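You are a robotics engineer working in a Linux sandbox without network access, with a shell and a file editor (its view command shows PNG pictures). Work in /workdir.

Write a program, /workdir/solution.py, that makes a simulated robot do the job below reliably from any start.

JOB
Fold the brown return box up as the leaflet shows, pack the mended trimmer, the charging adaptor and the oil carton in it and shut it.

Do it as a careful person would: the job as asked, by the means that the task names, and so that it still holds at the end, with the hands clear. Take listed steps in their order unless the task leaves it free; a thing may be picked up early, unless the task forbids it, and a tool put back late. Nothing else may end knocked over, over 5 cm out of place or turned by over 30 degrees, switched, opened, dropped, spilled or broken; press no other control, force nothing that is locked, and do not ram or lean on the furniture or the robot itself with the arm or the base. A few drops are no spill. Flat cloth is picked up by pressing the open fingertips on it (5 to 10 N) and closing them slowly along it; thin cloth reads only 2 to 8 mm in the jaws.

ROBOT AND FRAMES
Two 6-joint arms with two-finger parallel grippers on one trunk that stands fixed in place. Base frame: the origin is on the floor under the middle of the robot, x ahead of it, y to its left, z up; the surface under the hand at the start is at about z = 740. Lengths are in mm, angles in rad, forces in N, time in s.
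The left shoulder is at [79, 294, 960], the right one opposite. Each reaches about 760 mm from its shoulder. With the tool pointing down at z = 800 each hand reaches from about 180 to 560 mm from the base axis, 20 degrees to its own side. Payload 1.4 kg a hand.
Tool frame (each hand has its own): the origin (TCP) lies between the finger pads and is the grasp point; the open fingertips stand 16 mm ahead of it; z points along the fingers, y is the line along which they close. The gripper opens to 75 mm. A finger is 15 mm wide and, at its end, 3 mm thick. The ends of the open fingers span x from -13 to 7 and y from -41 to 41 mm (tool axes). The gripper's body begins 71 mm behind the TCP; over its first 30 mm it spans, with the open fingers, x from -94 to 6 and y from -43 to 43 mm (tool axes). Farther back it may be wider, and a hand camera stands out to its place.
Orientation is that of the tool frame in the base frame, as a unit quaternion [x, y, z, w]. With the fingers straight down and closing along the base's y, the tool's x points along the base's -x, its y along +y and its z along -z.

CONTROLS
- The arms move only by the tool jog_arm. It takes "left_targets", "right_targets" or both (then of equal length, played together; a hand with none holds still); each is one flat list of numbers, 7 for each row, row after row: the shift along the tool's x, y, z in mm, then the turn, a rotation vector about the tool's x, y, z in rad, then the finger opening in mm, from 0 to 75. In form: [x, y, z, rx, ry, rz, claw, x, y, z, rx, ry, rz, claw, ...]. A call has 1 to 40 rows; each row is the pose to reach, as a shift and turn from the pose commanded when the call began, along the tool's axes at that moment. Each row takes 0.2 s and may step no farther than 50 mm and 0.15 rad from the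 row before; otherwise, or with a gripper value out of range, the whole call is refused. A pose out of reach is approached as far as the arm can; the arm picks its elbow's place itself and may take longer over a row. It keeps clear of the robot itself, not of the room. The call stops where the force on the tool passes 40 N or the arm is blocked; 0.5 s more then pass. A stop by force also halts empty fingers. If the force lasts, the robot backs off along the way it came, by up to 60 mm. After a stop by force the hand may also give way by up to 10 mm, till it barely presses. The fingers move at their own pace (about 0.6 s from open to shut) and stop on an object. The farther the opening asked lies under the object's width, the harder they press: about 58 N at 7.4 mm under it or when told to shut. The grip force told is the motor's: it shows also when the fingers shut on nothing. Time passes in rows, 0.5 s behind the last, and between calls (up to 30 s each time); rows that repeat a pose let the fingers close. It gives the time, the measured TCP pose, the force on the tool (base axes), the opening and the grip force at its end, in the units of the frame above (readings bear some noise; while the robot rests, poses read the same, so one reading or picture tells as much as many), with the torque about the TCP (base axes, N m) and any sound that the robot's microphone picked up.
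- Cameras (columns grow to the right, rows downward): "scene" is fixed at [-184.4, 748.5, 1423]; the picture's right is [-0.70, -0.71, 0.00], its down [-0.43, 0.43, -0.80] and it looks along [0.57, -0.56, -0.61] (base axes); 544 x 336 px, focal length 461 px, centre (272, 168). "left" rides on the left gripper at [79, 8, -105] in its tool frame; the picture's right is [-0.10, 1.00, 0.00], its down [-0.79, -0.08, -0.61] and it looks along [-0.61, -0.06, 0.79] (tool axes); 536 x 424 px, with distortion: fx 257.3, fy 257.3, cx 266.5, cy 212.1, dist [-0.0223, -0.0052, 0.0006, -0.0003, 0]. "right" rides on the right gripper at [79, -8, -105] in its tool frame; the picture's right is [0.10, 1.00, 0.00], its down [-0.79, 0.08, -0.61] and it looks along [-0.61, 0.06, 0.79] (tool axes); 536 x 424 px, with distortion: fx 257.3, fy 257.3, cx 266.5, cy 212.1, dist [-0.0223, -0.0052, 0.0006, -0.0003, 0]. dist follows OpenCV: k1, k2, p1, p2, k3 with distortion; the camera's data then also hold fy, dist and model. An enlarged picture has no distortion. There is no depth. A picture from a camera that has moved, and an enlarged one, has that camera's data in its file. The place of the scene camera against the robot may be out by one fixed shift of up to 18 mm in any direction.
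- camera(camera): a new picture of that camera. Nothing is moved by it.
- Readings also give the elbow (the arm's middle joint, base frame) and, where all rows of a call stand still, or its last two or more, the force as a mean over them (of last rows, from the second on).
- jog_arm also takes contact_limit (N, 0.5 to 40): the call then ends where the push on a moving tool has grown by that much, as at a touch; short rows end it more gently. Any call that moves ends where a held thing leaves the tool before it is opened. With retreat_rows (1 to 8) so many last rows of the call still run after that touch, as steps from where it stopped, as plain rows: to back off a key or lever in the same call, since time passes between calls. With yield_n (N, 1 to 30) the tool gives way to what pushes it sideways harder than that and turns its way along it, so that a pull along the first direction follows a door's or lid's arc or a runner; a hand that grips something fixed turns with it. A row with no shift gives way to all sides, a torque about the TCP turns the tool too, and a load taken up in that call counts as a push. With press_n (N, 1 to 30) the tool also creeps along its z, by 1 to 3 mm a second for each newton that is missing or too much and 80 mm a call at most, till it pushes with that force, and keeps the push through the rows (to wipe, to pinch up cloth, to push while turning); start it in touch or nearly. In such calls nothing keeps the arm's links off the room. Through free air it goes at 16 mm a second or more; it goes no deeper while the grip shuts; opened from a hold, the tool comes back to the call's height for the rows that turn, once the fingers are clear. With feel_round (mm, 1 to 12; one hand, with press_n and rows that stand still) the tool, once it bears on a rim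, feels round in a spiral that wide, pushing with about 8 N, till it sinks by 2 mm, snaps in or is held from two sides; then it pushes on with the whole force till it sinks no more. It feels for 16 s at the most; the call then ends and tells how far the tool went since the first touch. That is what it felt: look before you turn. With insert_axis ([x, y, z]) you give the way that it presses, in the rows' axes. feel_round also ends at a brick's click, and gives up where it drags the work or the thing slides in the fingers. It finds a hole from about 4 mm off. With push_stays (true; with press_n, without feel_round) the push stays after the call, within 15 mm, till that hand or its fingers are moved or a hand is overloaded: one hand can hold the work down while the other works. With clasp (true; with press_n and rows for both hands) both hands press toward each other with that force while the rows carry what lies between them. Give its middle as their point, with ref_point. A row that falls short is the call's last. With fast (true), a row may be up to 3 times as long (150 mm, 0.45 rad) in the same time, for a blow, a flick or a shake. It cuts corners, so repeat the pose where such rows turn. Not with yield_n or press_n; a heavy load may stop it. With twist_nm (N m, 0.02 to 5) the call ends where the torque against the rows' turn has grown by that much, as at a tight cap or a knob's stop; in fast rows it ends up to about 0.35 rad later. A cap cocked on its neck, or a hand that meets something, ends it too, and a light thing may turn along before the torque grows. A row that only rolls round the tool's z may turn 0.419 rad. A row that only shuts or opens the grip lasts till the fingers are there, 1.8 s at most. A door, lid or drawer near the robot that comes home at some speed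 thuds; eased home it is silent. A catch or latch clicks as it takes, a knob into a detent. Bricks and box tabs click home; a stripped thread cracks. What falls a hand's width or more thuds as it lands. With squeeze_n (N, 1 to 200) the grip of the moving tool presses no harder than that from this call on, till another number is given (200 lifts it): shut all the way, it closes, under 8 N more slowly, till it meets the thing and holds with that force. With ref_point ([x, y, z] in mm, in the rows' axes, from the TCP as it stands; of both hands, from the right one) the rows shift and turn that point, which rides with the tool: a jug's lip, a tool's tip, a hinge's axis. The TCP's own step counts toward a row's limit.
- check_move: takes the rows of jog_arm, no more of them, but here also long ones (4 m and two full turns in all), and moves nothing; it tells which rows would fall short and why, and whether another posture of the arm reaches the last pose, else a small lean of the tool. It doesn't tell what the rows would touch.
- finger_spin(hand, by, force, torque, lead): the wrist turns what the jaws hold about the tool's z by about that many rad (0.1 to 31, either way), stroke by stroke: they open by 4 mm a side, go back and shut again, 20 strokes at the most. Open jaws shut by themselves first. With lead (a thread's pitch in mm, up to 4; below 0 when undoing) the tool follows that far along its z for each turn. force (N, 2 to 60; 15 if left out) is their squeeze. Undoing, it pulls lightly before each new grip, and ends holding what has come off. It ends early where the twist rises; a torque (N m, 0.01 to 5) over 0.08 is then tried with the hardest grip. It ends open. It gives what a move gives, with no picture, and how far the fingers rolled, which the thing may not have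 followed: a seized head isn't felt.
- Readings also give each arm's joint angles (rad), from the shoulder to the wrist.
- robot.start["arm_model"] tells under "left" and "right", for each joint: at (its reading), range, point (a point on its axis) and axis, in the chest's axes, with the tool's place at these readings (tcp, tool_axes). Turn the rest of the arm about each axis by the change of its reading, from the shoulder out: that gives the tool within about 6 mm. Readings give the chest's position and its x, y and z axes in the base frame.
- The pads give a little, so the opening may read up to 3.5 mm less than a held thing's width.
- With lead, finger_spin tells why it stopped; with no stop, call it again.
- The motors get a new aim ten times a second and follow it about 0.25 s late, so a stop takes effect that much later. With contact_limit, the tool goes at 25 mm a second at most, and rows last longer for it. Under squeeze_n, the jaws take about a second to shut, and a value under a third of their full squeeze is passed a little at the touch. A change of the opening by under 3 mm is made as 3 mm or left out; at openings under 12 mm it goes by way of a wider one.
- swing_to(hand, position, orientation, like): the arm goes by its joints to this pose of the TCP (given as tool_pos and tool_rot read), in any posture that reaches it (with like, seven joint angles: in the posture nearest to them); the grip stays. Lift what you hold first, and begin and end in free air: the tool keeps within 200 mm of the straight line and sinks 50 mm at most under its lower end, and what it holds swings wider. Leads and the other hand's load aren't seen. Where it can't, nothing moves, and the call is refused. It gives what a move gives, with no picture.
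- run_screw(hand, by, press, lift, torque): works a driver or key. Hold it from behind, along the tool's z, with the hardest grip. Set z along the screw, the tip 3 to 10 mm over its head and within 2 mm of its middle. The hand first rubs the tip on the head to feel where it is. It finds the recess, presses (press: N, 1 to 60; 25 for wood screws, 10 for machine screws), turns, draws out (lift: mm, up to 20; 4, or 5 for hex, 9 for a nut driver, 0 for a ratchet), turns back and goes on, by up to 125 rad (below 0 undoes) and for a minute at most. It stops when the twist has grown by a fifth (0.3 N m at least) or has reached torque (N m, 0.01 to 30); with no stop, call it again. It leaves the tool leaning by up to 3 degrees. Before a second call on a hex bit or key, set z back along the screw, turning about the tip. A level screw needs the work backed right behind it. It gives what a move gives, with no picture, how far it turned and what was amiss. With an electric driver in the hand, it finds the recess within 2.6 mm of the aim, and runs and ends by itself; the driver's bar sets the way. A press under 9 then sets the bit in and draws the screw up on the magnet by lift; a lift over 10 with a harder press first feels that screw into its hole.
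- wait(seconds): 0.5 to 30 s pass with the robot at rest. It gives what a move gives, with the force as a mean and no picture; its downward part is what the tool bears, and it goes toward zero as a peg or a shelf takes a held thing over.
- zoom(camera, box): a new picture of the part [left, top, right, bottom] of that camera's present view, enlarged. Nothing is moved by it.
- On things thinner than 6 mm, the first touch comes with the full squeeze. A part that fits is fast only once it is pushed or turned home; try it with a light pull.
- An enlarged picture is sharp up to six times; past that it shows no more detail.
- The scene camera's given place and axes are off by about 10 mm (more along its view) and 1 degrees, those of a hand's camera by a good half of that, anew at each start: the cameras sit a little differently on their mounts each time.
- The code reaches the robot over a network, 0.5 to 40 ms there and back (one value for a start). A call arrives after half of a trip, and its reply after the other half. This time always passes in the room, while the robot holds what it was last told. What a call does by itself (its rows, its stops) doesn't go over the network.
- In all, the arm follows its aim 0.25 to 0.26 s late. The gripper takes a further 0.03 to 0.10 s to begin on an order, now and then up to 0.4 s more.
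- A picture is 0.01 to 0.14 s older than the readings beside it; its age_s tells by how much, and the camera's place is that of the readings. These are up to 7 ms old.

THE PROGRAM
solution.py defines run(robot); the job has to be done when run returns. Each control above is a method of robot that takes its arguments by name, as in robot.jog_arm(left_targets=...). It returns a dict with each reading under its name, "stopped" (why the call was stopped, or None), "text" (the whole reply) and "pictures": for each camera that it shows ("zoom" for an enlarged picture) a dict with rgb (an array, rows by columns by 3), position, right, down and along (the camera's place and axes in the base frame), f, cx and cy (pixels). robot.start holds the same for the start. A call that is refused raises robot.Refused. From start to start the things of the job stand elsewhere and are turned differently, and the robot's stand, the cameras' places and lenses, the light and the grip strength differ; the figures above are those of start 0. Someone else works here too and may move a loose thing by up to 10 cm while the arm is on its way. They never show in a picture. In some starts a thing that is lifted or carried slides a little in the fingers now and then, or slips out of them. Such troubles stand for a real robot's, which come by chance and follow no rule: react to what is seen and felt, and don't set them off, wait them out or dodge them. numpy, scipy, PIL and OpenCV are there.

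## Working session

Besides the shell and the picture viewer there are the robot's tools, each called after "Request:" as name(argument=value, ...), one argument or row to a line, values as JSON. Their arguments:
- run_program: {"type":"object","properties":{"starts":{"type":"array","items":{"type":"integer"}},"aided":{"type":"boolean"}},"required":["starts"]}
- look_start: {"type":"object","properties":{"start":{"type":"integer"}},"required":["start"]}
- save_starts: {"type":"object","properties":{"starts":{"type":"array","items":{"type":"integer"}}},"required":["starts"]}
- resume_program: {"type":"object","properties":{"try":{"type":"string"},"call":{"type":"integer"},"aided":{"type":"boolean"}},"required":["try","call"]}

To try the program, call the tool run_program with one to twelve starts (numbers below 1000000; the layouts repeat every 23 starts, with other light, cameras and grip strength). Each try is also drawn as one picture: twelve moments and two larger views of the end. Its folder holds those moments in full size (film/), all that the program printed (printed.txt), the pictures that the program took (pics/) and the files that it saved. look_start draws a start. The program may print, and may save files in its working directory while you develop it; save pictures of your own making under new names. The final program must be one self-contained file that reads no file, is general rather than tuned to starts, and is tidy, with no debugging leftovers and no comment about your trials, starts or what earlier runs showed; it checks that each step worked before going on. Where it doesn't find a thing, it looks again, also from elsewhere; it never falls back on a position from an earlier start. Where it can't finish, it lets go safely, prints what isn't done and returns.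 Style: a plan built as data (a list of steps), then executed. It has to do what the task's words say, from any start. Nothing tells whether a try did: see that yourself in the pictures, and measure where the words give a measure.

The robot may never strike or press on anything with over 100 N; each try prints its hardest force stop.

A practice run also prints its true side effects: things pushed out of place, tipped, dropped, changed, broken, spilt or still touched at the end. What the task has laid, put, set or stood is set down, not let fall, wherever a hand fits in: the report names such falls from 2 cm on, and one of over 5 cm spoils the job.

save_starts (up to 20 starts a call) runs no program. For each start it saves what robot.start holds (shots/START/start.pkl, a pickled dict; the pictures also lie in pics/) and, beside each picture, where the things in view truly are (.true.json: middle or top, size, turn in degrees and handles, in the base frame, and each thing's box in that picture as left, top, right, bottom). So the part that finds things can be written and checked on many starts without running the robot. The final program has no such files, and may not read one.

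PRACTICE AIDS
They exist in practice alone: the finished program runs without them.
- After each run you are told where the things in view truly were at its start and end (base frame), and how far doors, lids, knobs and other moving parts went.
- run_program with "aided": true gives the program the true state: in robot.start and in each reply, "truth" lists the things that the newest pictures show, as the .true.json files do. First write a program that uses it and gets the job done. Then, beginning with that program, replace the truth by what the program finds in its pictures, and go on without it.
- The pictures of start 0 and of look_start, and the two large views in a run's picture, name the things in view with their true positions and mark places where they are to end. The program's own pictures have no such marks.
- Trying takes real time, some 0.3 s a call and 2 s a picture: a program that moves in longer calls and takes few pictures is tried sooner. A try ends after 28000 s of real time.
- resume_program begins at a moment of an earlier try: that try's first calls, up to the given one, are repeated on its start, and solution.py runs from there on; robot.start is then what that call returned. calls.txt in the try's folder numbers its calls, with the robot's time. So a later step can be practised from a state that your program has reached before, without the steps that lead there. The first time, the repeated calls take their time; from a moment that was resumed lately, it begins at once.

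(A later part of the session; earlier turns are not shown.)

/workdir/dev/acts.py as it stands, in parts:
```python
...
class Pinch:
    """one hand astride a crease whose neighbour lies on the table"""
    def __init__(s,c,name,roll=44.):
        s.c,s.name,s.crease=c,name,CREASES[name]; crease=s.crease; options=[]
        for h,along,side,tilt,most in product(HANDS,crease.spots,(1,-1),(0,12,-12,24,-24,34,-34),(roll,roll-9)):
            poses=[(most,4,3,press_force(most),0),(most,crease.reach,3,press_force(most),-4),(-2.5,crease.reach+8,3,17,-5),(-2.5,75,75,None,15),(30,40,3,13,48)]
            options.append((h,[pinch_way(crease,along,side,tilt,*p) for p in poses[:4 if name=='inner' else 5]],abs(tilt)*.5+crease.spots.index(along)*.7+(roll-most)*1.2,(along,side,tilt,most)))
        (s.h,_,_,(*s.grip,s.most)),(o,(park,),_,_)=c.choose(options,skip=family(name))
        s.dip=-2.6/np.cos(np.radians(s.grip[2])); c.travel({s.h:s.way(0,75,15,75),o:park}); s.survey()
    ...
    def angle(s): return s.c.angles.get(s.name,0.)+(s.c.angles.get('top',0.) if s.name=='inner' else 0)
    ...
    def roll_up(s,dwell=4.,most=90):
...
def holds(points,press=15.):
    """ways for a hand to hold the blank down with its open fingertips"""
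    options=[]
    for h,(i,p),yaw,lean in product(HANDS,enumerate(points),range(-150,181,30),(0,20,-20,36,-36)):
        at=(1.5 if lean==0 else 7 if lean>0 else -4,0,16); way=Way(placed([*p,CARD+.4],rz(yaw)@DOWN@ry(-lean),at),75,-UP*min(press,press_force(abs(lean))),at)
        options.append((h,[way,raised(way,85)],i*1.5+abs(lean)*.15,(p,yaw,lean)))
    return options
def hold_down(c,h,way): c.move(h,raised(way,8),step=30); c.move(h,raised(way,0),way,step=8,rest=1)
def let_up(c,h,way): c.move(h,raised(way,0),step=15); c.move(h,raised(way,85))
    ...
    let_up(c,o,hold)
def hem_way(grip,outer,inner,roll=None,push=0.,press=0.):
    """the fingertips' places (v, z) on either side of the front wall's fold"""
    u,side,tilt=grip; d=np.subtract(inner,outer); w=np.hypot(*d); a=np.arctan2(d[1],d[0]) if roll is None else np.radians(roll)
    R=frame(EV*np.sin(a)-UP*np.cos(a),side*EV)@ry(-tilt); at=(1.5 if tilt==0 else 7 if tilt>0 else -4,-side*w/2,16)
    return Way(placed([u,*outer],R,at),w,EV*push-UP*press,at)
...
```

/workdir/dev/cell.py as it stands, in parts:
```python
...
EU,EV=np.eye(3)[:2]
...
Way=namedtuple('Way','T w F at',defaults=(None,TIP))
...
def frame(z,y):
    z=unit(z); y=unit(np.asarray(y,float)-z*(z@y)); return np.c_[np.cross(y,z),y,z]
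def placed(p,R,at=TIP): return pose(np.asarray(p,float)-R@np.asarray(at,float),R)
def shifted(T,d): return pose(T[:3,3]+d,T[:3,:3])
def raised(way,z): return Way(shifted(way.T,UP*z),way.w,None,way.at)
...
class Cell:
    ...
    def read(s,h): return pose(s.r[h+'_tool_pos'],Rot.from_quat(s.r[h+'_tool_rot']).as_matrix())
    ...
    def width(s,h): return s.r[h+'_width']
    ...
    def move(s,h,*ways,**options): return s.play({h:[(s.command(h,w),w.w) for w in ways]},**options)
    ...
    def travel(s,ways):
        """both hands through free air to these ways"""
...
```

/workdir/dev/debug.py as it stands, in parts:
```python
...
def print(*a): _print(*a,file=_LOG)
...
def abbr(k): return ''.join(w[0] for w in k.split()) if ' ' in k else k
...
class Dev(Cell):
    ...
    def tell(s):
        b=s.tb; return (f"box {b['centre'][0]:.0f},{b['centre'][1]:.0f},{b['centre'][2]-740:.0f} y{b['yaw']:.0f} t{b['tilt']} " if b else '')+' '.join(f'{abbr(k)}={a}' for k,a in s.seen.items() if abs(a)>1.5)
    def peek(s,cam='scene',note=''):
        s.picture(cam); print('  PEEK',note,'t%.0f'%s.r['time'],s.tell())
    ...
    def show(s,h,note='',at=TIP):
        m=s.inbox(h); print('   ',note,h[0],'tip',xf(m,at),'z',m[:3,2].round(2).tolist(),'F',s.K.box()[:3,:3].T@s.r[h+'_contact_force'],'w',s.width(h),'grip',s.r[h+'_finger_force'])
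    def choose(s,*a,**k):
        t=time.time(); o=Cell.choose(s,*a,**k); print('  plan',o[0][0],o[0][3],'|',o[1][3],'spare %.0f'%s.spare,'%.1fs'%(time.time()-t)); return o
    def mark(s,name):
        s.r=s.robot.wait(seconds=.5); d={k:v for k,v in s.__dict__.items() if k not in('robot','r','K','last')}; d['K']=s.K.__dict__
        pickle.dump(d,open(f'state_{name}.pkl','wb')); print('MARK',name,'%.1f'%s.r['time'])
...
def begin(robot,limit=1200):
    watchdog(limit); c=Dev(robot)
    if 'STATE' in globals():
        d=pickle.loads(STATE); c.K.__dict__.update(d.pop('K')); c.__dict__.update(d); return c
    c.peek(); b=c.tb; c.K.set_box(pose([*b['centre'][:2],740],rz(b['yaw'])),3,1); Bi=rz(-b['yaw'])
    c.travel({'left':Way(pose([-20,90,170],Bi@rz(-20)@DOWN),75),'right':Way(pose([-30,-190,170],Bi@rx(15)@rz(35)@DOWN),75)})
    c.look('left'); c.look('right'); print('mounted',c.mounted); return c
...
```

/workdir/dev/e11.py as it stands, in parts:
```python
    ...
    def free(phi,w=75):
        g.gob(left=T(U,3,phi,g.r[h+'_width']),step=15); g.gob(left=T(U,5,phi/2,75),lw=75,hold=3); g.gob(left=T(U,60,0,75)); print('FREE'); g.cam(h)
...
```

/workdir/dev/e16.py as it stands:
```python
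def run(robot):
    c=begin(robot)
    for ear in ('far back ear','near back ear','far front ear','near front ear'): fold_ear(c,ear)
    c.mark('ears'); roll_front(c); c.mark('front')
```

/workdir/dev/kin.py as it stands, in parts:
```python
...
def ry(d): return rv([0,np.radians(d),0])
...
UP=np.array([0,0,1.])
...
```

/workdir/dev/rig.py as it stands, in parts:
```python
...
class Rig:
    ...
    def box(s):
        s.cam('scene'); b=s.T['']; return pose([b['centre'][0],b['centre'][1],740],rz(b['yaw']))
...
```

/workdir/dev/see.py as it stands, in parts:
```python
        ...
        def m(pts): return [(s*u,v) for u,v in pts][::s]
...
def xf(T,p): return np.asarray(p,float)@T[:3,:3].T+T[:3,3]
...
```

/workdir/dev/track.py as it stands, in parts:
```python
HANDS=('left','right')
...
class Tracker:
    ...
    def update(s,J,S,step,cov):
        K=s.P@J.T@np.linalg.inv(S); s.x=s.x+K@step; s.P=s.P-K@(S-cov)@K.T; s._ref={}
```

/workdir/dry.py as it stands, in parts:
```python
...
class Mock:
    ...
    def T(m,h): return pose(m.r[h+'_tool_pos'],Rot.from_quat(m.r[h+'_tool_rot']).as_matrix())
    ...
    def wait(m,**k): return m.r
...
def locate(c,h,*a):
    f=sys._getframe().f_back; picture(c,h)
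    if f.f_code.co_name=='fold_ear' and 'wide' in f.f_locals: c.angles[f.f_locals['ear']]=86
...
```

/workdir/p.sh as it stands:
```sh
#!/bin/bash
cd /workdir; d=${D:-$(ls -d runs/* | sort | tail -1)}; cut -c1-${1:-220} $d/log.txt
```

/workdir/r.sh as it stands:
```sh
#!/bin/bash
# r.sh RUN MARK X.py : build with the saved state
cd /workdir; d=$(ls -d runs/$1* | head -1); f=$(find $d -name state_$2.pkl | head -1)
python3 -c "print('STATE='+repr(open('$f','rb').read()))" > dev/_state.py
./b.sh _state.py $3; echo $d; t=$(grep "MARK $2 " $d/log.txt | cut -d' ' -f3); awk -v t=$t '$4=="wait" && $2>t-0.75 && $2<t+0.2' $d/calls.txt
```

```bash
cd /workdir; ./p.sh 170
```

```text
  plan left (-1, 12, 0, 8.41760285241538) | ((0, -115), -60, 0) spare 25 0.9s
    want [74.5 55.3 19. ] 30 l tip [76.5 51.1 25. ] z [0.02, -0.23, -0.97] F [-1.7  1.4 -0.1] w 30.6 grip 0.5
  PEEK  t448 box 401,113,2 y-1 t0 fbe=145.4 far=87.4 near=79.5
  SET far back ear box 401,113,2 y-1 t0 fbe=84.1 far=81.2 near=79.5
  plan left (1, 12, 0, 8.747305223623076) | ((0, -115), -60, 0) spare 23 1.2s
    want [-74.5  55.3  19. ] 30 l tip [-76.1  51.1  22.8] z [0.0, -0.23, -0.97] F [0.4 1.2 0.4] w 30.4 grip 0.8
  PEEK  t475 box 401,112,2 y-1 t0 nbe=146.4 near=85.0 far=81.2 fbe=84.1
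  SET near back ear box 401,112,2 y-1 t0 nbe=84.8 near=79.8 far=81.2 fbe=84.1
  plan right (-1, -34, 0, 7.343320141633829) | ((np.float64(-40.0), 115), 60, 0) spare 22 2.3s
    want [ 74.5 -52.9  19. ] 30 r tip [ 79.1 -46.6  28. ] z [0.02, 0.59, -0.81] F [-1.3 -2.1  0.7] w 30.1 grip 0.5
  PEEK  t507 box 401,112,1 y-1 t0 ffe=149.3 nbe=84.8 far=79.7 fbe=84.0 near=79.7
  SET far front ear box 401,112,1 y-1 t0 nbe=84.8 ffe=86.5 far=79.9 fbe=84.0 near=79.7
  plan right (1, -34, 0, 8.58250632558478) | ((0, 115), -30, 0) spare 20 2.2s
    want [-74.5 -52.9  19. ] 30 r tip [-75.2 -46.6  24.4] z [-0.0, 0.58, -0.81] F [-0.2 -1.5  0. ] w 30.7 grip 0.2
  PEEK  t534 box 401,113,1 y-1 t0 nfe=146.8 near=87.3 nbe=84.7 fbe=84.0
  SET near front ear box 401,113,1 y-1 t0 nfe=85.0 nbe=84.7 fbe=84.0 near=80.0
MARK ears 541.1
  plan left (-20, -1, 12, 30) | None spare 5 0.6s
  SET inner 0.2 box 401,113,2 y-1 t0 nfe=85.0 ffe=86.5 near=80.0 far=79.8 nbe=84.7 fbe=84.0
    shut l tip [ -23.2 -149.2   -0.3] z [0.2, 0.05, -0.98] F [ 0.7 -1.9 14.1] w 43.9 grip 10.1
  PEEK roll 30 w 43.7 grip 8.6 t560 box 401,112,2 y-1 t0 inner=23.0 top=8.6 nfe=84.9 ffe=86.4 near=80.0 far=79.8 nbe=84.7 fbe=84.0
  SET inner 7.3 box 400,120,2 y-1 t0 inner=7.5 nfe=84.8 ffe=86.3 near=79.9 far=79.8 nbe=84.6 fbe=83.9
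    shut l tip [ -24.9 -148.8   -0.9] z [0.2, 0.05, -0.98] F [ 0.8 -1.4 14.2] w 44.8 grip 7.8
  PEEK roll 30 w 43.8 grip 12.0 t579 box 400,119,2 y-1 t0 inner=30.1 top=8.1 nfe=84.7 ffe=86.3 near=79.9 far=79.8 nbe=84.6 fbe=83.9
  SET inner 12.0 box 400,128,2 y-2 t0 inner=12.1 nfe=84.7 ffe=86.2 near=79.9 far=79.8 nbe=84.5 fbe=83.8
    shut l tip [ -25.8 -146.4   -0.6] z [0.2, 0.05, -0.98] F [ 1.3 -0.6 14.1] w 46.2 grip 13.4
  PEEK roll 30 w 45.4 grip 9.6 t601 box 400,127,2 y-2 t0 inner=36.0 top=7.1 nfe=84.6 ffe=86.2 near=79.9 far=79.8 nbe=84.4 fbe=83.8
  SET inner 15.900000000000002 box 400,132,2 y-2 t0 inner=16.1 nfe=84.6 ffe=86.1 near=79.8 far=79.8 nbe=84.4 fbe=83.7
    shut l tip [ -24.  -150.    -1.1] z [0.2, 0.05, -0.98] F [ 1.3 -1.4 13.6] w 43.1 grip 9.0
  PEEK roll 30 w 43.0 grip 8.6 t620 box 400,132,2 y-2 t0 inner=31.7 top=2.9 nfe=84.6 ffe=86.1 near=79.8 far=79.8 nbe=84.4 fbe=83.7
  SET inner 16.4 box 400,138,2 y-2 t0 inner=16.5 nfe=84.5 ffe=86.1 near=79.8 far=79.8 nbe=84.4 fbe=83.7
    shut l tip [ -23.9 -147.3   -0.6] z [0.21, 0.05, -0.98] F [ 0.6 -2.5 14.3] w 44.9 grip 13.1
  PEEK roll 30 w 44.6 grip 11.4 t639 box 400,138,2 y-2 t0 inner=38.6 top=5.7 nfe=84.5 ffe=86.1 near=79.8 far=79.8 nbe=84.4 fbe=83.7
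  SET inner 17.900000000000002 box 400,144,2 y-2 t0 inner=18.1 nfe=84.5 ffe=86.1 near=79.8 far=79.8 nbe=84.3 fbe=83.7
MARK lifted 643.7
  plan right (-15, 1, 0) | ((0, 45), 60, 0) spare 10 1.5s
    want [ -15. -207.    9.] r tip [ -13.5 -207.6   11.5] z [0.0, 0.62, -0.79] F [-1.4  0.4  0.4] w 0.0 grip 41.4
  PEEK  t653 box 400,144,1 y-2 t0 inner=18.1 nbe=84.3 fbe=83.7 near=79.8 far=79.8 nfe=84.5 ffe=86.1
    want [ -15. -180.    9.] r tip [ -14.6 -186.8    7.6] z [0.0, 0.61, -0.79] F [ 1.  -4.   1.7] w 0.0 grip 41.4
  PEEK  t655 box 400,144,1 y-2 t0 inner=18.4 nbe=84.3 fbe=83.7 near=79.8 far=79.8 nfe=84.5 ffe=86.1
    want [ -15. -160.   12.] r tip [ -16.2 -183.1    4.4] z [-0.0, 0.56, -0.83] F [-1.7 -9.5  2.3] w 0.0 grip 41.2
  PEEK  t656 box 401,147,1 y-3 t0 inner=16.2 nbe=84.3 fbe=83.7 near=79.8 far=79.8 nfe=84.5 ffe=86.1
    want [ -15.  -150.6   23.9] r tip [ -17.8 -179.9    7.3] z [-0.01, 0.54, -0.84] F [-0.1 -9.1  0.1] w 0.0 grip 40.8
  PEEK  t657 box 401,149,1 y-3 t0 inner=18.9 nbe=84.3 fbe=83.7 near=79.8 far=79.8 nfe=84.5 ffe=86.1
    want [ -15.  -143.7   37.2] r tip [ -17.7 -167.3   25.7] z [-0.01, 0.55, -0.84] F [-1.5 -6.9  1.9] w 0.0 grip 41.3
  PEEK  t658 box 401,150,1 y-4 t0 inner=36.3 top=9.1 nbe=84.3 fbe=83.7 near=79.8 nfe=84.5 far=79.8 ffe=86.1
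    want [ -15.  -133.9   48.8] r tip [ -16.6 -149.    38.8] z [0.0, 0.57, -0.82] F [ 4.3 -4.8  0.3] w 0.0 grip 40.8
  PEEK  t659 box 401,150,1 y-4 t0 inner=45.8 top=12.8 front=8.0 nbe=84.3 fbe=83.7 nfe=84.5 near=79.8 far=79.8 ffe=86.1
    want [ -15.  -121.7   57.9] r tip [ -17.6 -138.3   45.1] z [-0.0, 0.57, -0.82] F [-0.9 -6.6 -0.3] w 0.0 grip 41.1
  PEEK  t660 box 401,150,1 y-4 t0 inner=44.3 top=12.4 front=20.0 nbe=84.3 fbe=83.7 nfe=84.5 near=79.8 ffe=86.1 far=79.8
    want [ -15.  -107.7   64.1] r tip [ -16.1 -120.2   58.7] z [-0.01, 0.58, -0.82] F [-0.9 -4.9  1.8] w 0.0 grip 41.7
  PEEK  t662 box 401,150,1 y-4 t0 inner=36.1 top=9.0 front=44.6 nbe=84.3 nfe=84.5 fbe=83.7 near=79.8 ffe=86.1 far=79.8
    want [-15.  -92.6  67. ] r tip [-14.2 -95.4  69.6] z [0.01, 0.6, -0.8] F [-0.9 -2.4  1.2] w 0.0 grip 41.6
  PEEK  t663 box 401,150,1 y-4 t0 inner=29.9 top=6.1 front=69.5 nbe=84.3 nfe=84.7 fbe=83.7 ffe=86.1 near=79.7 far=79.8
    want [-15. -90.  52.] r tip [-12.5 -86.   59.4] z [0.01, 0.64, -0.77] F [ 2.5 -1.5  0.1] w 25.8 grip 0.2
  PEEK  t664 box 401,150,1 y-4 t0 inner=29.6 top=6.2 front=90.9 nfe=92.4 nbe=84.3 fbe=83.7 ffe=92.5 near=79.2 far=79.6
    want [-15. -89.  38.] r tip [-12.1 -84.5  46.8] z [0.0, 0.64, -0.77] F [-0.7 -5.7  2.2] w 46.7 grip 0.1
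  PEEK  t665 box 401,150,1 y-4 t0 top=11.5 inner=39.3 front=94.2 nfe=114.1 nbe=84.3 fbe=83.7 ffe=116.8 near=78.7 far=79.1
    want [-15. -88.  34.] r tip [-11.5 -76.3  50.2] z [0.0, 0.46, -0.89] F [-3.8 -6.2  3. ] w 43.4 grip 0.1
  PEEK  t666 box 401,150,1 y-4 t0 top=16.1 inner=46.5 front=97.3 nfe=126.2 nbe=84.3 fbe=83.7 ffe=139.2 near=74.5 far=78.3
    want [-15. -88.  30.] r tip [-11.6 -71.8  52.7] z [0.01, 0.29, -0.96] F [-3.7 -5.4  4.1] w 37.4 grip 0.0
  PEEK  t667 box 401,150,1 y-4 t0 inner=54.6 top=17.9 front=97.9 nfe=125.0 nbe=84.3 fbe=83.7 ffe=139.0 near=72.8 far=77.0
    want [-15. -88.  25.] r tip [-11.2 -68.9  55.7] z [0.02, 0.16, -0.99] F [-5.  -6.4  7.6] w 27.7 grip 0.2
  PEEK  t668 box 401,150,1 y-4 t0 inner=55.6 top=18.5 front=99.4 nfe=128.9 nbe=84.3 fbe=83.7 near=71.4 ffe=141.6 far=75.4
    want [-15. -88.  22.] r tip [-10.7 -65.5  57.7] z [0.02, 0.11, -0.99] F [1.3 1.  9.5] w 17.8 grip 0.1
  PEEK  t669 box 401,150,1 y-4 t0 inner=54.2 top=18.9 front=100.2 nfe=131.3 nbe=84.3 fbe=83.7 near=70.2 ffe=140.6 far=73.9
    want [-15. -88.  22.] r tip [ -9.1 -61.3  58.6] z [0.03, 0.12, -0.99] F [-2.4 -2.6  9.8] w 9.7 grip 0.6
  PEEK  t670 box 401,150,1 y-4 t0 inner=55.0 top=18.8 front=99.0 nfe=128.9 nbe=84.3 fbe=83.7 ffe=132.7 near=70.3 far=73.0
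    pinch r tip [ -8.7 -59.8  59.4] z [0.02, 0.13, -0.99] F [-1.9 -1.2  9.8] w 0.0 grip 41.8
  PEEK  t673 box 401,150,1 y-4 t0 inner=54.1 top=17.9 front=98.3 nfe=123.9 nbe=84.3 fbe=83.6 ffe=127.5 near=70.7 far=72.7
  PEEK  t677 box 402,155,1 y-4 t0 inner=31.7 top=8.1 front=78.2 nfe=85.0 nbe=84.3 ffe=86.4 fbe=83.6 near=70.7 far=72.2
  PEEK  t677 box 402,155,1 y-4 t0 inner=31.7 top=8.1 front=78.2 nfe=85.0 nbe=84.3 ffe=86.4 fbe=83.6 near=70.7 far=72.2
MARK front 678.5
```

```bash
cd /workdir; python3 - <<'E'
s=open('dev/acts.py').read()
a=s.index('def hem_way(')
s=s[:a]+'''def hem_way(grip,inner,roll,w=0.,F=(0,0)):
    """the inner fingertip at (v, z), the outer one w mm out; F: the push along v and z"""
    u,side,tilt=grip; a=np.radians(roll); R=frame(EV*np.sin(a)-UP*np.cos(a),side*EV)@ry(-tilt)
    at=(1.5 if tilt==0 else 7 if tilt>0 else -4,side*w/2,16)
    return Way(placed([u,*inner],R,at),w,np.array([0,*F]),at)
def heading(deg): a=np.radians(deg); return np.array([-np.cos(a),np.sin(a)])
def crease_stroke(grip,roll=36):
    ways=[hem_way(grip,p,roll,0,F) for p,F in (((-204,45),(0,0)),((-204,6),(0,0)),((-184,5),(1.5,0)))]
    for a in range(25,176,15):
        push=heading(a+90)*np.interp(a,(25,60,140,175),(1,2,4.5,9))-heading(a)*1.5
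        ways.append(hem_way(grip,np.array([-142,4])+heading(a)*37+heading(a-90)*2,np.interp(a,(110,175),(roll,20)),0,push))
    return ways
def wall_stroke(grip,roll=36):
    ways=[hem_way(grip,p,roll,22) for p in ((-155,60),(-155,24))]
    for f in range(0,86,14):
        hem=np.interp(f,(0,40,84),(110,122,130)); p=np.array([-86.7,1.3])+heading(f)*56+heading(f+90)*4+heading(f+hem)*22+heading(f+hem-90)*1.3
        ways.append(hem_way(grip,p,roll,24,heading(f+90)*np.interp(f,(0,84),(.5,3.3))-heading(f)*4))
    return ways+[hem_way(grip,p,r,w,F) for p,r,w,F in (((-66,42),22,24,(2.5,-6)),((-68,35),10,22,(1.5,-8)),((-71,28),0,18,(1,-8)),((-75,24),0,13,(1,-5)))]
def plan_stroke(c,stroke):
    options=[]
    for h,u,side,tilt in product(HANDS,(0,15,-15),(1,-1),(0,12,-12,24,-24)):
        ways=stroke((u,side,tilt)); options.append((h,ways[:2]+ways[:1:-4],abs(tilt)*.4+abs(u)*.1,(u,side,tilt)))
    (h,_,_,grip),(o,(hold,above),_,_)=c.choose(options,holds([(0,25),(0,45),(-30,35),(30,35),(0,60)]),skip=('front','top','inner','near front ear','far front ear'))
    ways=stroke(grip); c.travel({h:raised(ways[0],30),o:above}); hold_down(c,o,hold); c.locate(h); c.move(h,ways[0])
    for way in ways[1:]:
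        c.move(h,way,step=8,turn=.08,squeeze_n=55); c.show(h,'want %s'%xf(way.T,way.at)[1:],way.at); c.peek(h)
    return h,ways[-1],o,hold
def lift_hem(c):
    p=Pinch(c,'inner')
    for _ in range(4):
        if p.angle()>=10.5: break
        p.roll_up()
def crease_hem(c):
    h,last,o,hold=plan_stroke(c,crease_stroke); c.r=c.robot.wait(seconds=4); c.peek(h); free=last._replace(F=None)
    c.move(h,Way(shifted(free.T,(0,-15,25)),0),Way(shifted(free.T,(0,-55,45)),0),Way(shifted(free.T,(0,-55,80)),0),step=15); let_up(c,o,hold); c.peek(h,'SET')
def raise_wall(c):
    h,last,o,hold=plan_stroke(c,wall_stroke)
    c.move(h,last._replace(w=0),rest=8,squeeze_n=55); c.show(h,'pinch',last.at); c.peek(h); last=last._replace(F=None,w=30)
    c.move(h,last,rest=2); c.move(h,raised(last,70)); let_up(c,o,hold); c.peek(h); c.peek()
'''
s=s.replace("(0,12,-12,24,-24,34,-34),(roll,roll-9)):","(0,12,-12,24,-24,34,-34),(roll,roll-9,roll-16)):")
open('dev/acts.py','w').write(s)
open('dev/e17.py','w').write('''def run(robot):
    c=begin(robot); lift_hem(c); c.mark('lifted'); crease_hem(c); c.mark('hem'); raise_wall(c); c.mark('front')
''')
s=open('dev/debug.py').read()
s=s.replace("""' '.join(f'{abbr(k)}={a}' for k,a in s.seen.items() if abs(a)>1.5)""","""s.changed()""")
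s=s.replace("    def peek(","""    def changed(s):
        old=s.__dict__.setdefault('told',{}); new={k:a for k,a in s.seen.items() if abs(a-old.get(k,0))>1.5}; old.update(new)
        return ' '.join(f'{abbr(k)}={a:.0f}' for k,a in new.items())
    def peek(""")
s=s.replace("print('   ',note,h[0],'tip',xf(m,at),'z',m[:3,2].round(2).tolist(),'F',s.K.box()[:3,:3].T@s.r[h+'_contact_force'],'w',s.width(h),'grip',s.r[h+'_finger_force'])","print('   ',note,h[0],'tip',xf(m,at).round(),'F',(s.K.box()[:3,:3].T@s.r[h+'_contact_force']).round(),'w',s.width(h),'g',round(s.r[h+'_finger_force']))")
open('dev/debug.py','w').write(s)
E
./r.sh 036 ears e17.py; timeout 300 python3 dry.py 13 | grep '!!!\|dry\|Err\|plan'
```

```text
runs/036_start13
337 541.1 s wait
  plan left (-20, -1, 12, 44.0) | None spare 3 0.9s
  plan right (0, 1, 0) | ((0, 25), 0, 20) spare 24 1.4s
  plan right (0, 1, 0) | ((0, 45), 60, 0) spare 10 1.5s
dry ok 49
```

```bash
cd /workdir; ls; ls dev runs | head -100; cat dev/acts.py
```

```text
__pycache__
b.sh
dev
dry.py
dv.py
fmap.py
p.sh
pics
r.sh
runs
shots
solution.py
start0
t1.py
t2.py
t3.py
t4.py
t5.py
t6.py
t7.py
t8.py
t9.py
tmp
tools.py
v.sh
vt.py
dev:
_state.py
acts.py
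base0.py
cell.py
debug.py
e1.py
e10.py
e11.py
e12.py
e13.py
e14.py
e15.py
e16.py
e17.py
e2.py
e3.py
e4.py
e5.py
e6.py
e7.py
e8.py
e9.py
fitcol.py
kin.py
prim.py
rig.py
rig2.py
see.py
track.py

runs:
003_start0
004_start4
005_start4
006_start4
007_start4
008_start1
009_start1
010_start1
011_start1
012_start4
013_start3
013_start9
014_start4
015_start4
016_start9
017_start1
018_start1
019_start9
020_start1
021_start1
022_start3
023_start3
024_start3
025_start3
026_start3
027_start3
028_start9
029_start9
030_start9
031_start9
032_start13
033_start13
034_start13
035_start13
036_start13
SOFT,KEEP=10.5,.645
def peak_for(rest): return rest/KEEP+SOFT
Crease=namedtuple('Crease','name point out reach spots')
CREASES={c.name:c for c in (
    Crease('far',np.array([101.5,0,0]),EU,51.5,(0,30,-30,60,-60)),
    Crease('near',np.array([-101.5,0,0]),-EU,51.5,(0,30,-30,60,-60)),
    Crease('inner',np.array([0,-144.4,0]),-EV,48.8,(0,20,-20)),
    Crease('flap',np.array([0,301,0]),EV,42.3,(0,30,-30,60,-60)),
    Crease('far wing',np.array([97.5,0,0]),EU,42.5,(225,205,250)),
    Crease('near wing',np.array([-97.5,0,0]),-EU,42.5,(225,205,250)))}
def family(name): return [n for n,p in PANELS.items() if name in (n,p[0])]
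def spot(crease,along): return crease.point+np.abs(np.cross(UP,crease.out))*along
def pinch_way(crease,along,side,tilt,roll,w,height=CARD+.4,press=None,inset=4.):
    """the inner fingertip beside the crease, the jaws across it"""
    a=np.radians(roll); R=frame(crease.out*np.sin(a)-UP*np.cos(a),side*crease.out)@ry(-tilt)
    at=(1.5 if tilt==0 else 7 if tilt>0 else -4,-side*w/2,16)
    return Way(placed(spot(crease,along)-crease.out*inset+UP*height,R,at),w,None if press is None else -UP*press,at)
def press_force(roll): return min(17,6.8/np.sin(np.radians(max(roll,1))))
class Pinch:
    """one hand astride a crease whose neighbour lies on the table"""
    def __init__(s,c,name,roll=44.):
        s.c,s.name,s.crease=c,name,CREASES[name]; crease=s.crease; options=[]
        for h,along,side,tilt,most in product(HANDS,crease.spots,(1,-1),(0,12,-12,24,-24,34,-34),(roll,roll-9,roll-16)):
            poses=[(most,4,3,press_force(most),0),(most,crease.reach,3,press_force(most),-4),(-2.5,crease.reach+8,3,17,-5),(-2.5,75,75,None,15),(30,40,3,13,48)]
            options.append((h,[pinch_way(crease,along,side,tilt,*p) for p in poses[:4 if name=='inner' else 5]],abs(tilt)*.5+crease.spots.index(along)*.7+(roll-most)*1.2,(along,side,tilt,most)))
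        (s.h,_,_,(*s.grip,s.most)),(o,(park,),_,_)=c.choose(options,skip=family(name))
        s.dip=-2.6/np.cos(np.radians(s.grip[2])); c.travel({s.h:s.way(0,75,15,75),o:park}); s.survey()
    def way(s,roll,w,inset,height=CARD+.4,press=None,jaws=None):
        way=pinch_way(s.crease,*s.grip,roll,w,height,press,inset); return way if jaws is None else way._replace(w=jaws)
    def angle(s): return s.c.angles.get(s.name,0.)+(s.c.angles.get('top',0.) if s.name=='inner' else 0)
    def survey(s): s.c.locate(s.h); print('  SET',s.name,s.angle(),s.c.tell())
    def land(s,w,inset):
        c,h=s.c,s.h; c.move(h,s.way(s.dip,w,inset,65),s.way(s.dip,w,inset,14),rest=1); c.look(h)
        off=c.settle(h,s.way(s.dip,w,inset,11),axes=(1,1,0))
        c.move(h,*[v._replace(T=shifted(v.T,off)) for v in (s.way(s.dip,w,inset),s.way(s.dip,w,inset,press=17))],step=8,rest=1)
    def leave(s,roll,inset):
        c,h=s.c,s.h; w=c.width(h); wide=min(w+25,75)
        if c.r['stopped']: c.back_off(h)
        else: c.move(h,s.way(roll,w,inset,press=8,jaws=w+4),s.way(roll*.6,wide,inset,press=6),s.way(0,75,max(inset,15),8),step=14,turn=.1)
        c.move(h,s.way(0,75,15,75),rest=1); s.survey()
    def roll_up(s,dwell=4.,most=90):
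        c,h=s.c,s.h; start=s.angle(); inset=np.interp(start,(15,35),(-5,2)); span=s.crease.reach*np.cos(np.radians(start))+inset
        s.land(span+(8 if start<15 else 12),inset+1.5)
        c.move(h,s.way(s.dip,span-1,inset,press=17,jaws=0),rest=7,squeeze_n=12); w=c.width(h); c.show(h,'shut',s.way(0,w,0).at)
        if w<span-8 and start>25:
            inset=1.3; c.move(h,s.way(0,CARD,inset,press=8,jaws=0),rest=5,squeeze_n=55); w=c.width(h); c.show(h,'clamp',s.way(0,w,0).at)
        roll=min(s.most,most); out=max(-inset,0)
        ways=[s.way(r,w,inset+out*(1-np.cos(np.radians(r))),CARD+.4+out*np.sin(np.radians(r)),press_force(r)*(1 if w>8 else .5),0) for r in np.arange(roll,0,-2.5)[::-1]]
        if c.move(h,*ways,turn=.08) and c.width(h)>w-15: c.r=c.robot.wait(seconds=dwell)
        c.peek(h,'roll %.0f w %.1f grip %.1f'%(roll,c.width(h),c.r[h+'_finger_force']))
        s.leave(roll,max(inset,0))
    def over(s,angle,inset):
        """roll and opening at which the outer finger holds the panel at this angle"""
        a=np.radians(angle)
        if angle<=120:
            roll=np.interp(angle,(80,120),(0,30)); r=np.radians(roll)
            return roll,inset*np.cos(r)+s.crease.reach*np.cos(a-r)+CARD/2
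        r=inset/2+2; d=np.array([inset+r*np.cos(a)+CARD/2*np.sin(a),r*np.sin(a)-CARD/2*np.cos(a)-CARD/2])
        return np.degrees(np.arctan2(d[1],d[0])),np.hypot(*d)
    def press_over(s,peak,dwell=5.):
        c,h=s.c,s.h; start=s.angle(); inset=min(s.crease.reach+2,69-s.crease.reach*np.cos(np.radians(start))); s.land(75,inset); ways=[]
        for a in np.arange(peak,start+3,-8)[::-1]:
            roll,w=s.over(a,inset); ways.append(s.way(roll,min(w,75),inset,press=min(15,.9*press_force(roll))))
        if c.move(h,*ways,step=7,turn=.06,rest=2,squeeze_n=25): c.r=c.robot.wait(seconds=dwell)
        c.show(h,'over %.0f %.0f %.0f %.0f'%(peak,inset,roll,w),ways[-1].at); c.peek(h)
        s.leave(roll,inset)
def fold_up(c,name,wanted,most=145):
    p=Pinch(c,name)
    for _ in range(7):
        if p.angle()>=55: break
        p.roll_up()
    peak=peak_for(wanted)+7
    for _ in range(3):
        if p.angle()>=wanted-4: return
        p.press_over(min(peak,most)); peak+=max(wanted-p.angle(),0)/KEEP*.7
def holds(points,press=15.):
    """ways for a hand to hold the blank down with its open fingertips"""
    options=[]
    for h,(i,p),yaw,lean in product(HANDS,enumerate(points),range(-150,181,30),(0,20,-20,36,-36)):
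        at=(1.5 if lean==0 else 7 if lean>0 else -4,0,16); way=Way(placed([*p,CARD+.4],rz(yaw)@DOWN@ry(-lean),at),75,-UP*min(press,press_force(abs(lean))),at)
        options.append((h,[way,raised(way,85)],i*1.5+abs(lean)*.15,(p,yaw,lean)))
    return options
def hold_down(c,h,way): c.move(h,raised(way,8),step=30); c.move(h,raised(way,0),way,step=8,rest=1)
def let_up(c,h,way): c.move(h,raised(way,0),step=15); c.move(h,raised(way,85))
def slide(c,x,y,yaw,within=(10,3)):
    """draws the blank over the table with two fingertips"""
    goal=pose([x,y,TABLE],rz(yaw))
    for _ in range(4):
        D=inv(c.K.box())@goal; d=twist(D); far=np.hypot(*d[:2])
        if far<within[0] and abs(d[5])<within[1]: return
        options=[(h,[w,up,Way(D@w.T,75,w.F,w.at),Way(D@up.T,75,None,w.at)],cost,note) for h,(w,up),cost,note in holds([(0,20),(0,-20),(-30,0),(0,60)],9)]
        (h,(way,up,end,end_up),_,_),(o,(park,),_,_)=c.choose(options)
        c.travel({h:up,o:park}); c.locate(h); hold_down(c,h,way); D=inv(c.K.box())@goal; start=c.true(h)
        drag=(xf(D@way.T,way.at)-xf(way.T,way.at))/max(far,25)*4
        c.move(h,Way(D@way.T,75,way.F+drag,way.at),step=10,turn=.04,rest=2); c.show(h,'slid')
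        c.K.set_box(level(c.true(h)@inv(start)@c.K.box()),3+far*.05,1.5); let_up(c,h,way); c.locate(h); print('  SLID',c.K.x[:3],c.tell())
def level(B): return pose([*B[:2,3],TABLE],rz(np.degrees(np.arctan2(B[1,0]-B[0,1],B[0,0]+B[1,1]))))
def finger_edges(sign):
    d=np.arange(0,46,3.); return np.concatenate([np.c_[x+0*d,sign*y+0*d,-d] for x in (7,-4-.75*d) for y in (0,3+.15*d)])
def ear_way(ear,side,tilt,roll,lean,angle,height=19.):
    """the inner finger behind the ear at this angle, the outer one backing the side, whose top stands lean mm out"""
    su,sv=np.sign(np.mean(PANELS[ear][3],0)); eu,ev,a,r=su*EU,sv*EV,np.radians(angle),np.radians(roll)
    R=frame(eu*np.sin(r)-UP*np.cos(r),side*eu)@ry(tilt)
    radial,normal=ev*np.cos(a)-eu*np.sin(a),eu*np.cos(a)+ev*np.sin(a)
    back=101.5+CARD/2+np.interp(angle,(100,125),(lean+8,2)); w=30.
    for _ in range(3):
        z=height-w/2*np.sin(r)
        inner,outer=[p[p[:,2]+at<max(47,at+4)] for p,at in ((finger_edges(-side)@R.T,z),(finger_edges(side)@R.T,z+w*np.sin(r)))]
        lead=inner[(inner@(normal+ev*(angle<20))).argmin()]
        tip=eu*(101.5+np.interp(angle,(0,35,60,100),(lean,-6,-6,0)))+ev*83.2+radial*(44-lead@radial)+normal*(CARD/2-(inner@normal).min())+UP*z
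        w=float(np.clip((back-(outer@eu).min()-tip@eu)/np.cos(r),0,75))
    at=(0,-side*w/2,16); F=np.interp(angle,(0,15,145),(0,1,3.6))*normal; F[0]*=np.interp(angle,(100,125),(1,0))
    return Way(placed(tip,R,at),w,-F,at)
def fold_ear(c,ear,wanted=86):
    wall=PANELS[ear][0]; su,sv=np.sign(np.mean(PANELS[ear][3],0)); peak=peak_for(wanted); lean=48*np.cos(np.radians(c.angles[wall])); options=[]
    for h,side,tilt,roll in product(HANDS,(1,-1),(0,12,-12,24,-24,34,-34),(0,10,-10,20)):
        ways=[ear_way(ear,side,tilt,roll,lean,a) for a in (-14,80,145)]; edges=finger_edges(1)@ways[0].T[:3,:3].T; ahead=-sv*edges[:,1]
        slant=ahead[edges[:,2]<25].max()-ahead[::16].max()
        options.append((h,ways+[raised(ways[0],55)],slant*2+abs(tilt)*.1+abs(roll)*.5,(side,tilt,roll,float(lean))))
    spots=[(u,v) for v in ((-30,-115,-165) if sv>0 else (30,115,190,-165)) for u in (0,-su*40)]
    (h,ways,_,grip),(o,(hold,above),_,_)=c.choose(options,holds(spots,15),skip=(ear,wall))
    c.travel({h:ways[-1],o:above}); hold_down(c,o,hold); c.locate(h)
    for _ in range(3):
        start=c.angles.get(ear,0.)-14; first=ear_way(ear,*grip,start)._replace(F=None)
        c.move(h,raised(first,55)); off=c.settle(h,raised(first,40),2,2); c.move(h,first._replace(T=shifted(first.T,off)),step=15)
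        path=[ear_way(ear,*grip,a) for a in np.arange(peak,start,-9)[::-1]]
        c.move(h,*path,step=10,rest=22,squeeze_n=60); way=path[-1]; c.show(h,'want %s %.0f'%(xf(way.T,way.at),way.w),way.at); c.peek(h)
        wide=Way(shifted(way.T,su*EU*(6-(75-way.w)/2)),75); c.move(h,wide,step=5,rest=2); c.move(h,raised(wide,60),step=20,rest=1); c.locate(h); print('  SET',ear,c.tell())
        if c.angles[ear]>wanted-7: break
        if c.angles[ear]>55: peak=min(peak+(wanted-c.angles[ear])/KEEP*.8,168)
    let_up(c,o,hold)
def hem_way(grip,inner,roll,w=0.,F=(0,0)):
    """the inner fingertip at (v, z), the outer one w mm out; F: the push along v and z"""
    u,side,tilt=grip; a=np.radians(roll); R=frame(EV*np.sin(a)-UP*np.cos(a),side*EV)@ry(-tilt)
    at=(1.5 if tilt==0 else 7 if tilt>0 else -4,side*w/2,16)
    return Way(placed([u,*inner],R,at),w,np.array([0,*F]),at)
def heading(deg): a=np.radians(deg); return np.array([-np.cos(a),np.sin(a)])
def crease_stroke(grip,roll=36):
    ways=[hem_way(grip,p,roll,0,F) for p,F in (((-204,45),(0,0)),((-204,6),(0,0)),((-184,5),(1.5,0)))]
    for a in range(25,176,15):
        push=heading(a+90)*np.interp(a,(25,60,140,175),(1,2,4.5,9))-heading(a)*1.5
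        ways.append(hem_way(grip,np.array([-142,4])+heading(a)*37+heading(a-90)*2,np.interp(a,(110,175),(roll,20)),0,push))
    return ways
def wall_stroke(grip,roll=36):
    ways=[hem_way(grip,p,roll,22) for p in ((-155,60),(-155,24))]
    for f in range(0,86,14):
        hem=np.interp(f,(0,40,84),(110,122,130)); p=np.array([-86.7,1.3])+heading(f)*56+heading(f+90)*4+heading(f+hem)*22+heading(f+hem-90)*1.3
        ways.append(hem_way(grip,p,roll,24,heading(f+90)*np.interp(f,(0,84),(.5,3.3))-heading(f)*4))
    return ways+[hem_way(grip,p,r,w,F) for p,r,w,F in (((-66,42),22,24,(2.5,-6)),((-68,35),10,22,(1.5,-8)),((-71,28),0,18,(1,-8)),((-75,24),0,13,(1,-5)))]
def plan_stroke(c,stroke):
    options=[]
    for h,u,side,tilt in product(HANDS,(0,15,-15),(1,-1),(0,12,-12,24,-24)):
        ways=stroke((u,side,tilt)); options.append((h,ways[:2]+ways[:1:-4],abs(tilt)*.4+abs(u)*.1,(u,side,tilt)))
    (h,_,_,grip),(o,(hold,above),_,_)=c.choose(options,holds([(0,25),(0,45),(-30,35),(30,35),(0,60)]),skip=('front','top','inner','near front ear','far front ear'))
    ways=stroke(grip); c.travel({h:raised(ways[0],30),o:above}); hold_down(c,o,hold); c.locate(h); c.move(h,ways[0])
    for way in ways[1:]:
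        c.move(h,way,step=8,turn=.08,squeeze_n=55); c.show(h,'want %s'%xf(way.T,way.at)[1:],way.at); c.peek(h)
    return h,ways[-1],o,hold
def lift_hem(c):
    p=Pinch(c,'inner')
    for _ in range(4):
        if p.angle()>=10.5: break
        p.roll_up()
def crease_hem(c):
    h,last,o,hold=plan_stroke(c,crease_stroke); c.r=c.robot.wait(seconds=4); c.peek(h); free=last._replace(F=None)
    c.move(h,Way(shifted(free.T,(0,-15,25)),0),Way(shifted(free.T,(0,-55,45)),0),Way(shifted(free.T,(0,-55,80)),0),step=15); let_up(c,o,hold); c.peek(h,'SET')
def raise_wall(c):
    h,last,o,hold=plan_stroke(c,wall_stroke)
    c.move(h,last._replace(w=0),rest=8,squeeze_n=55); c.show(h,'pinch',last.at); c.peek(h); last=last._replace(F=None,w=30)
    c.move(h,last,rest=2); c.move(h,raised(last,70)); let_up(c,o,hold); c.peek(h); c.peek()
```

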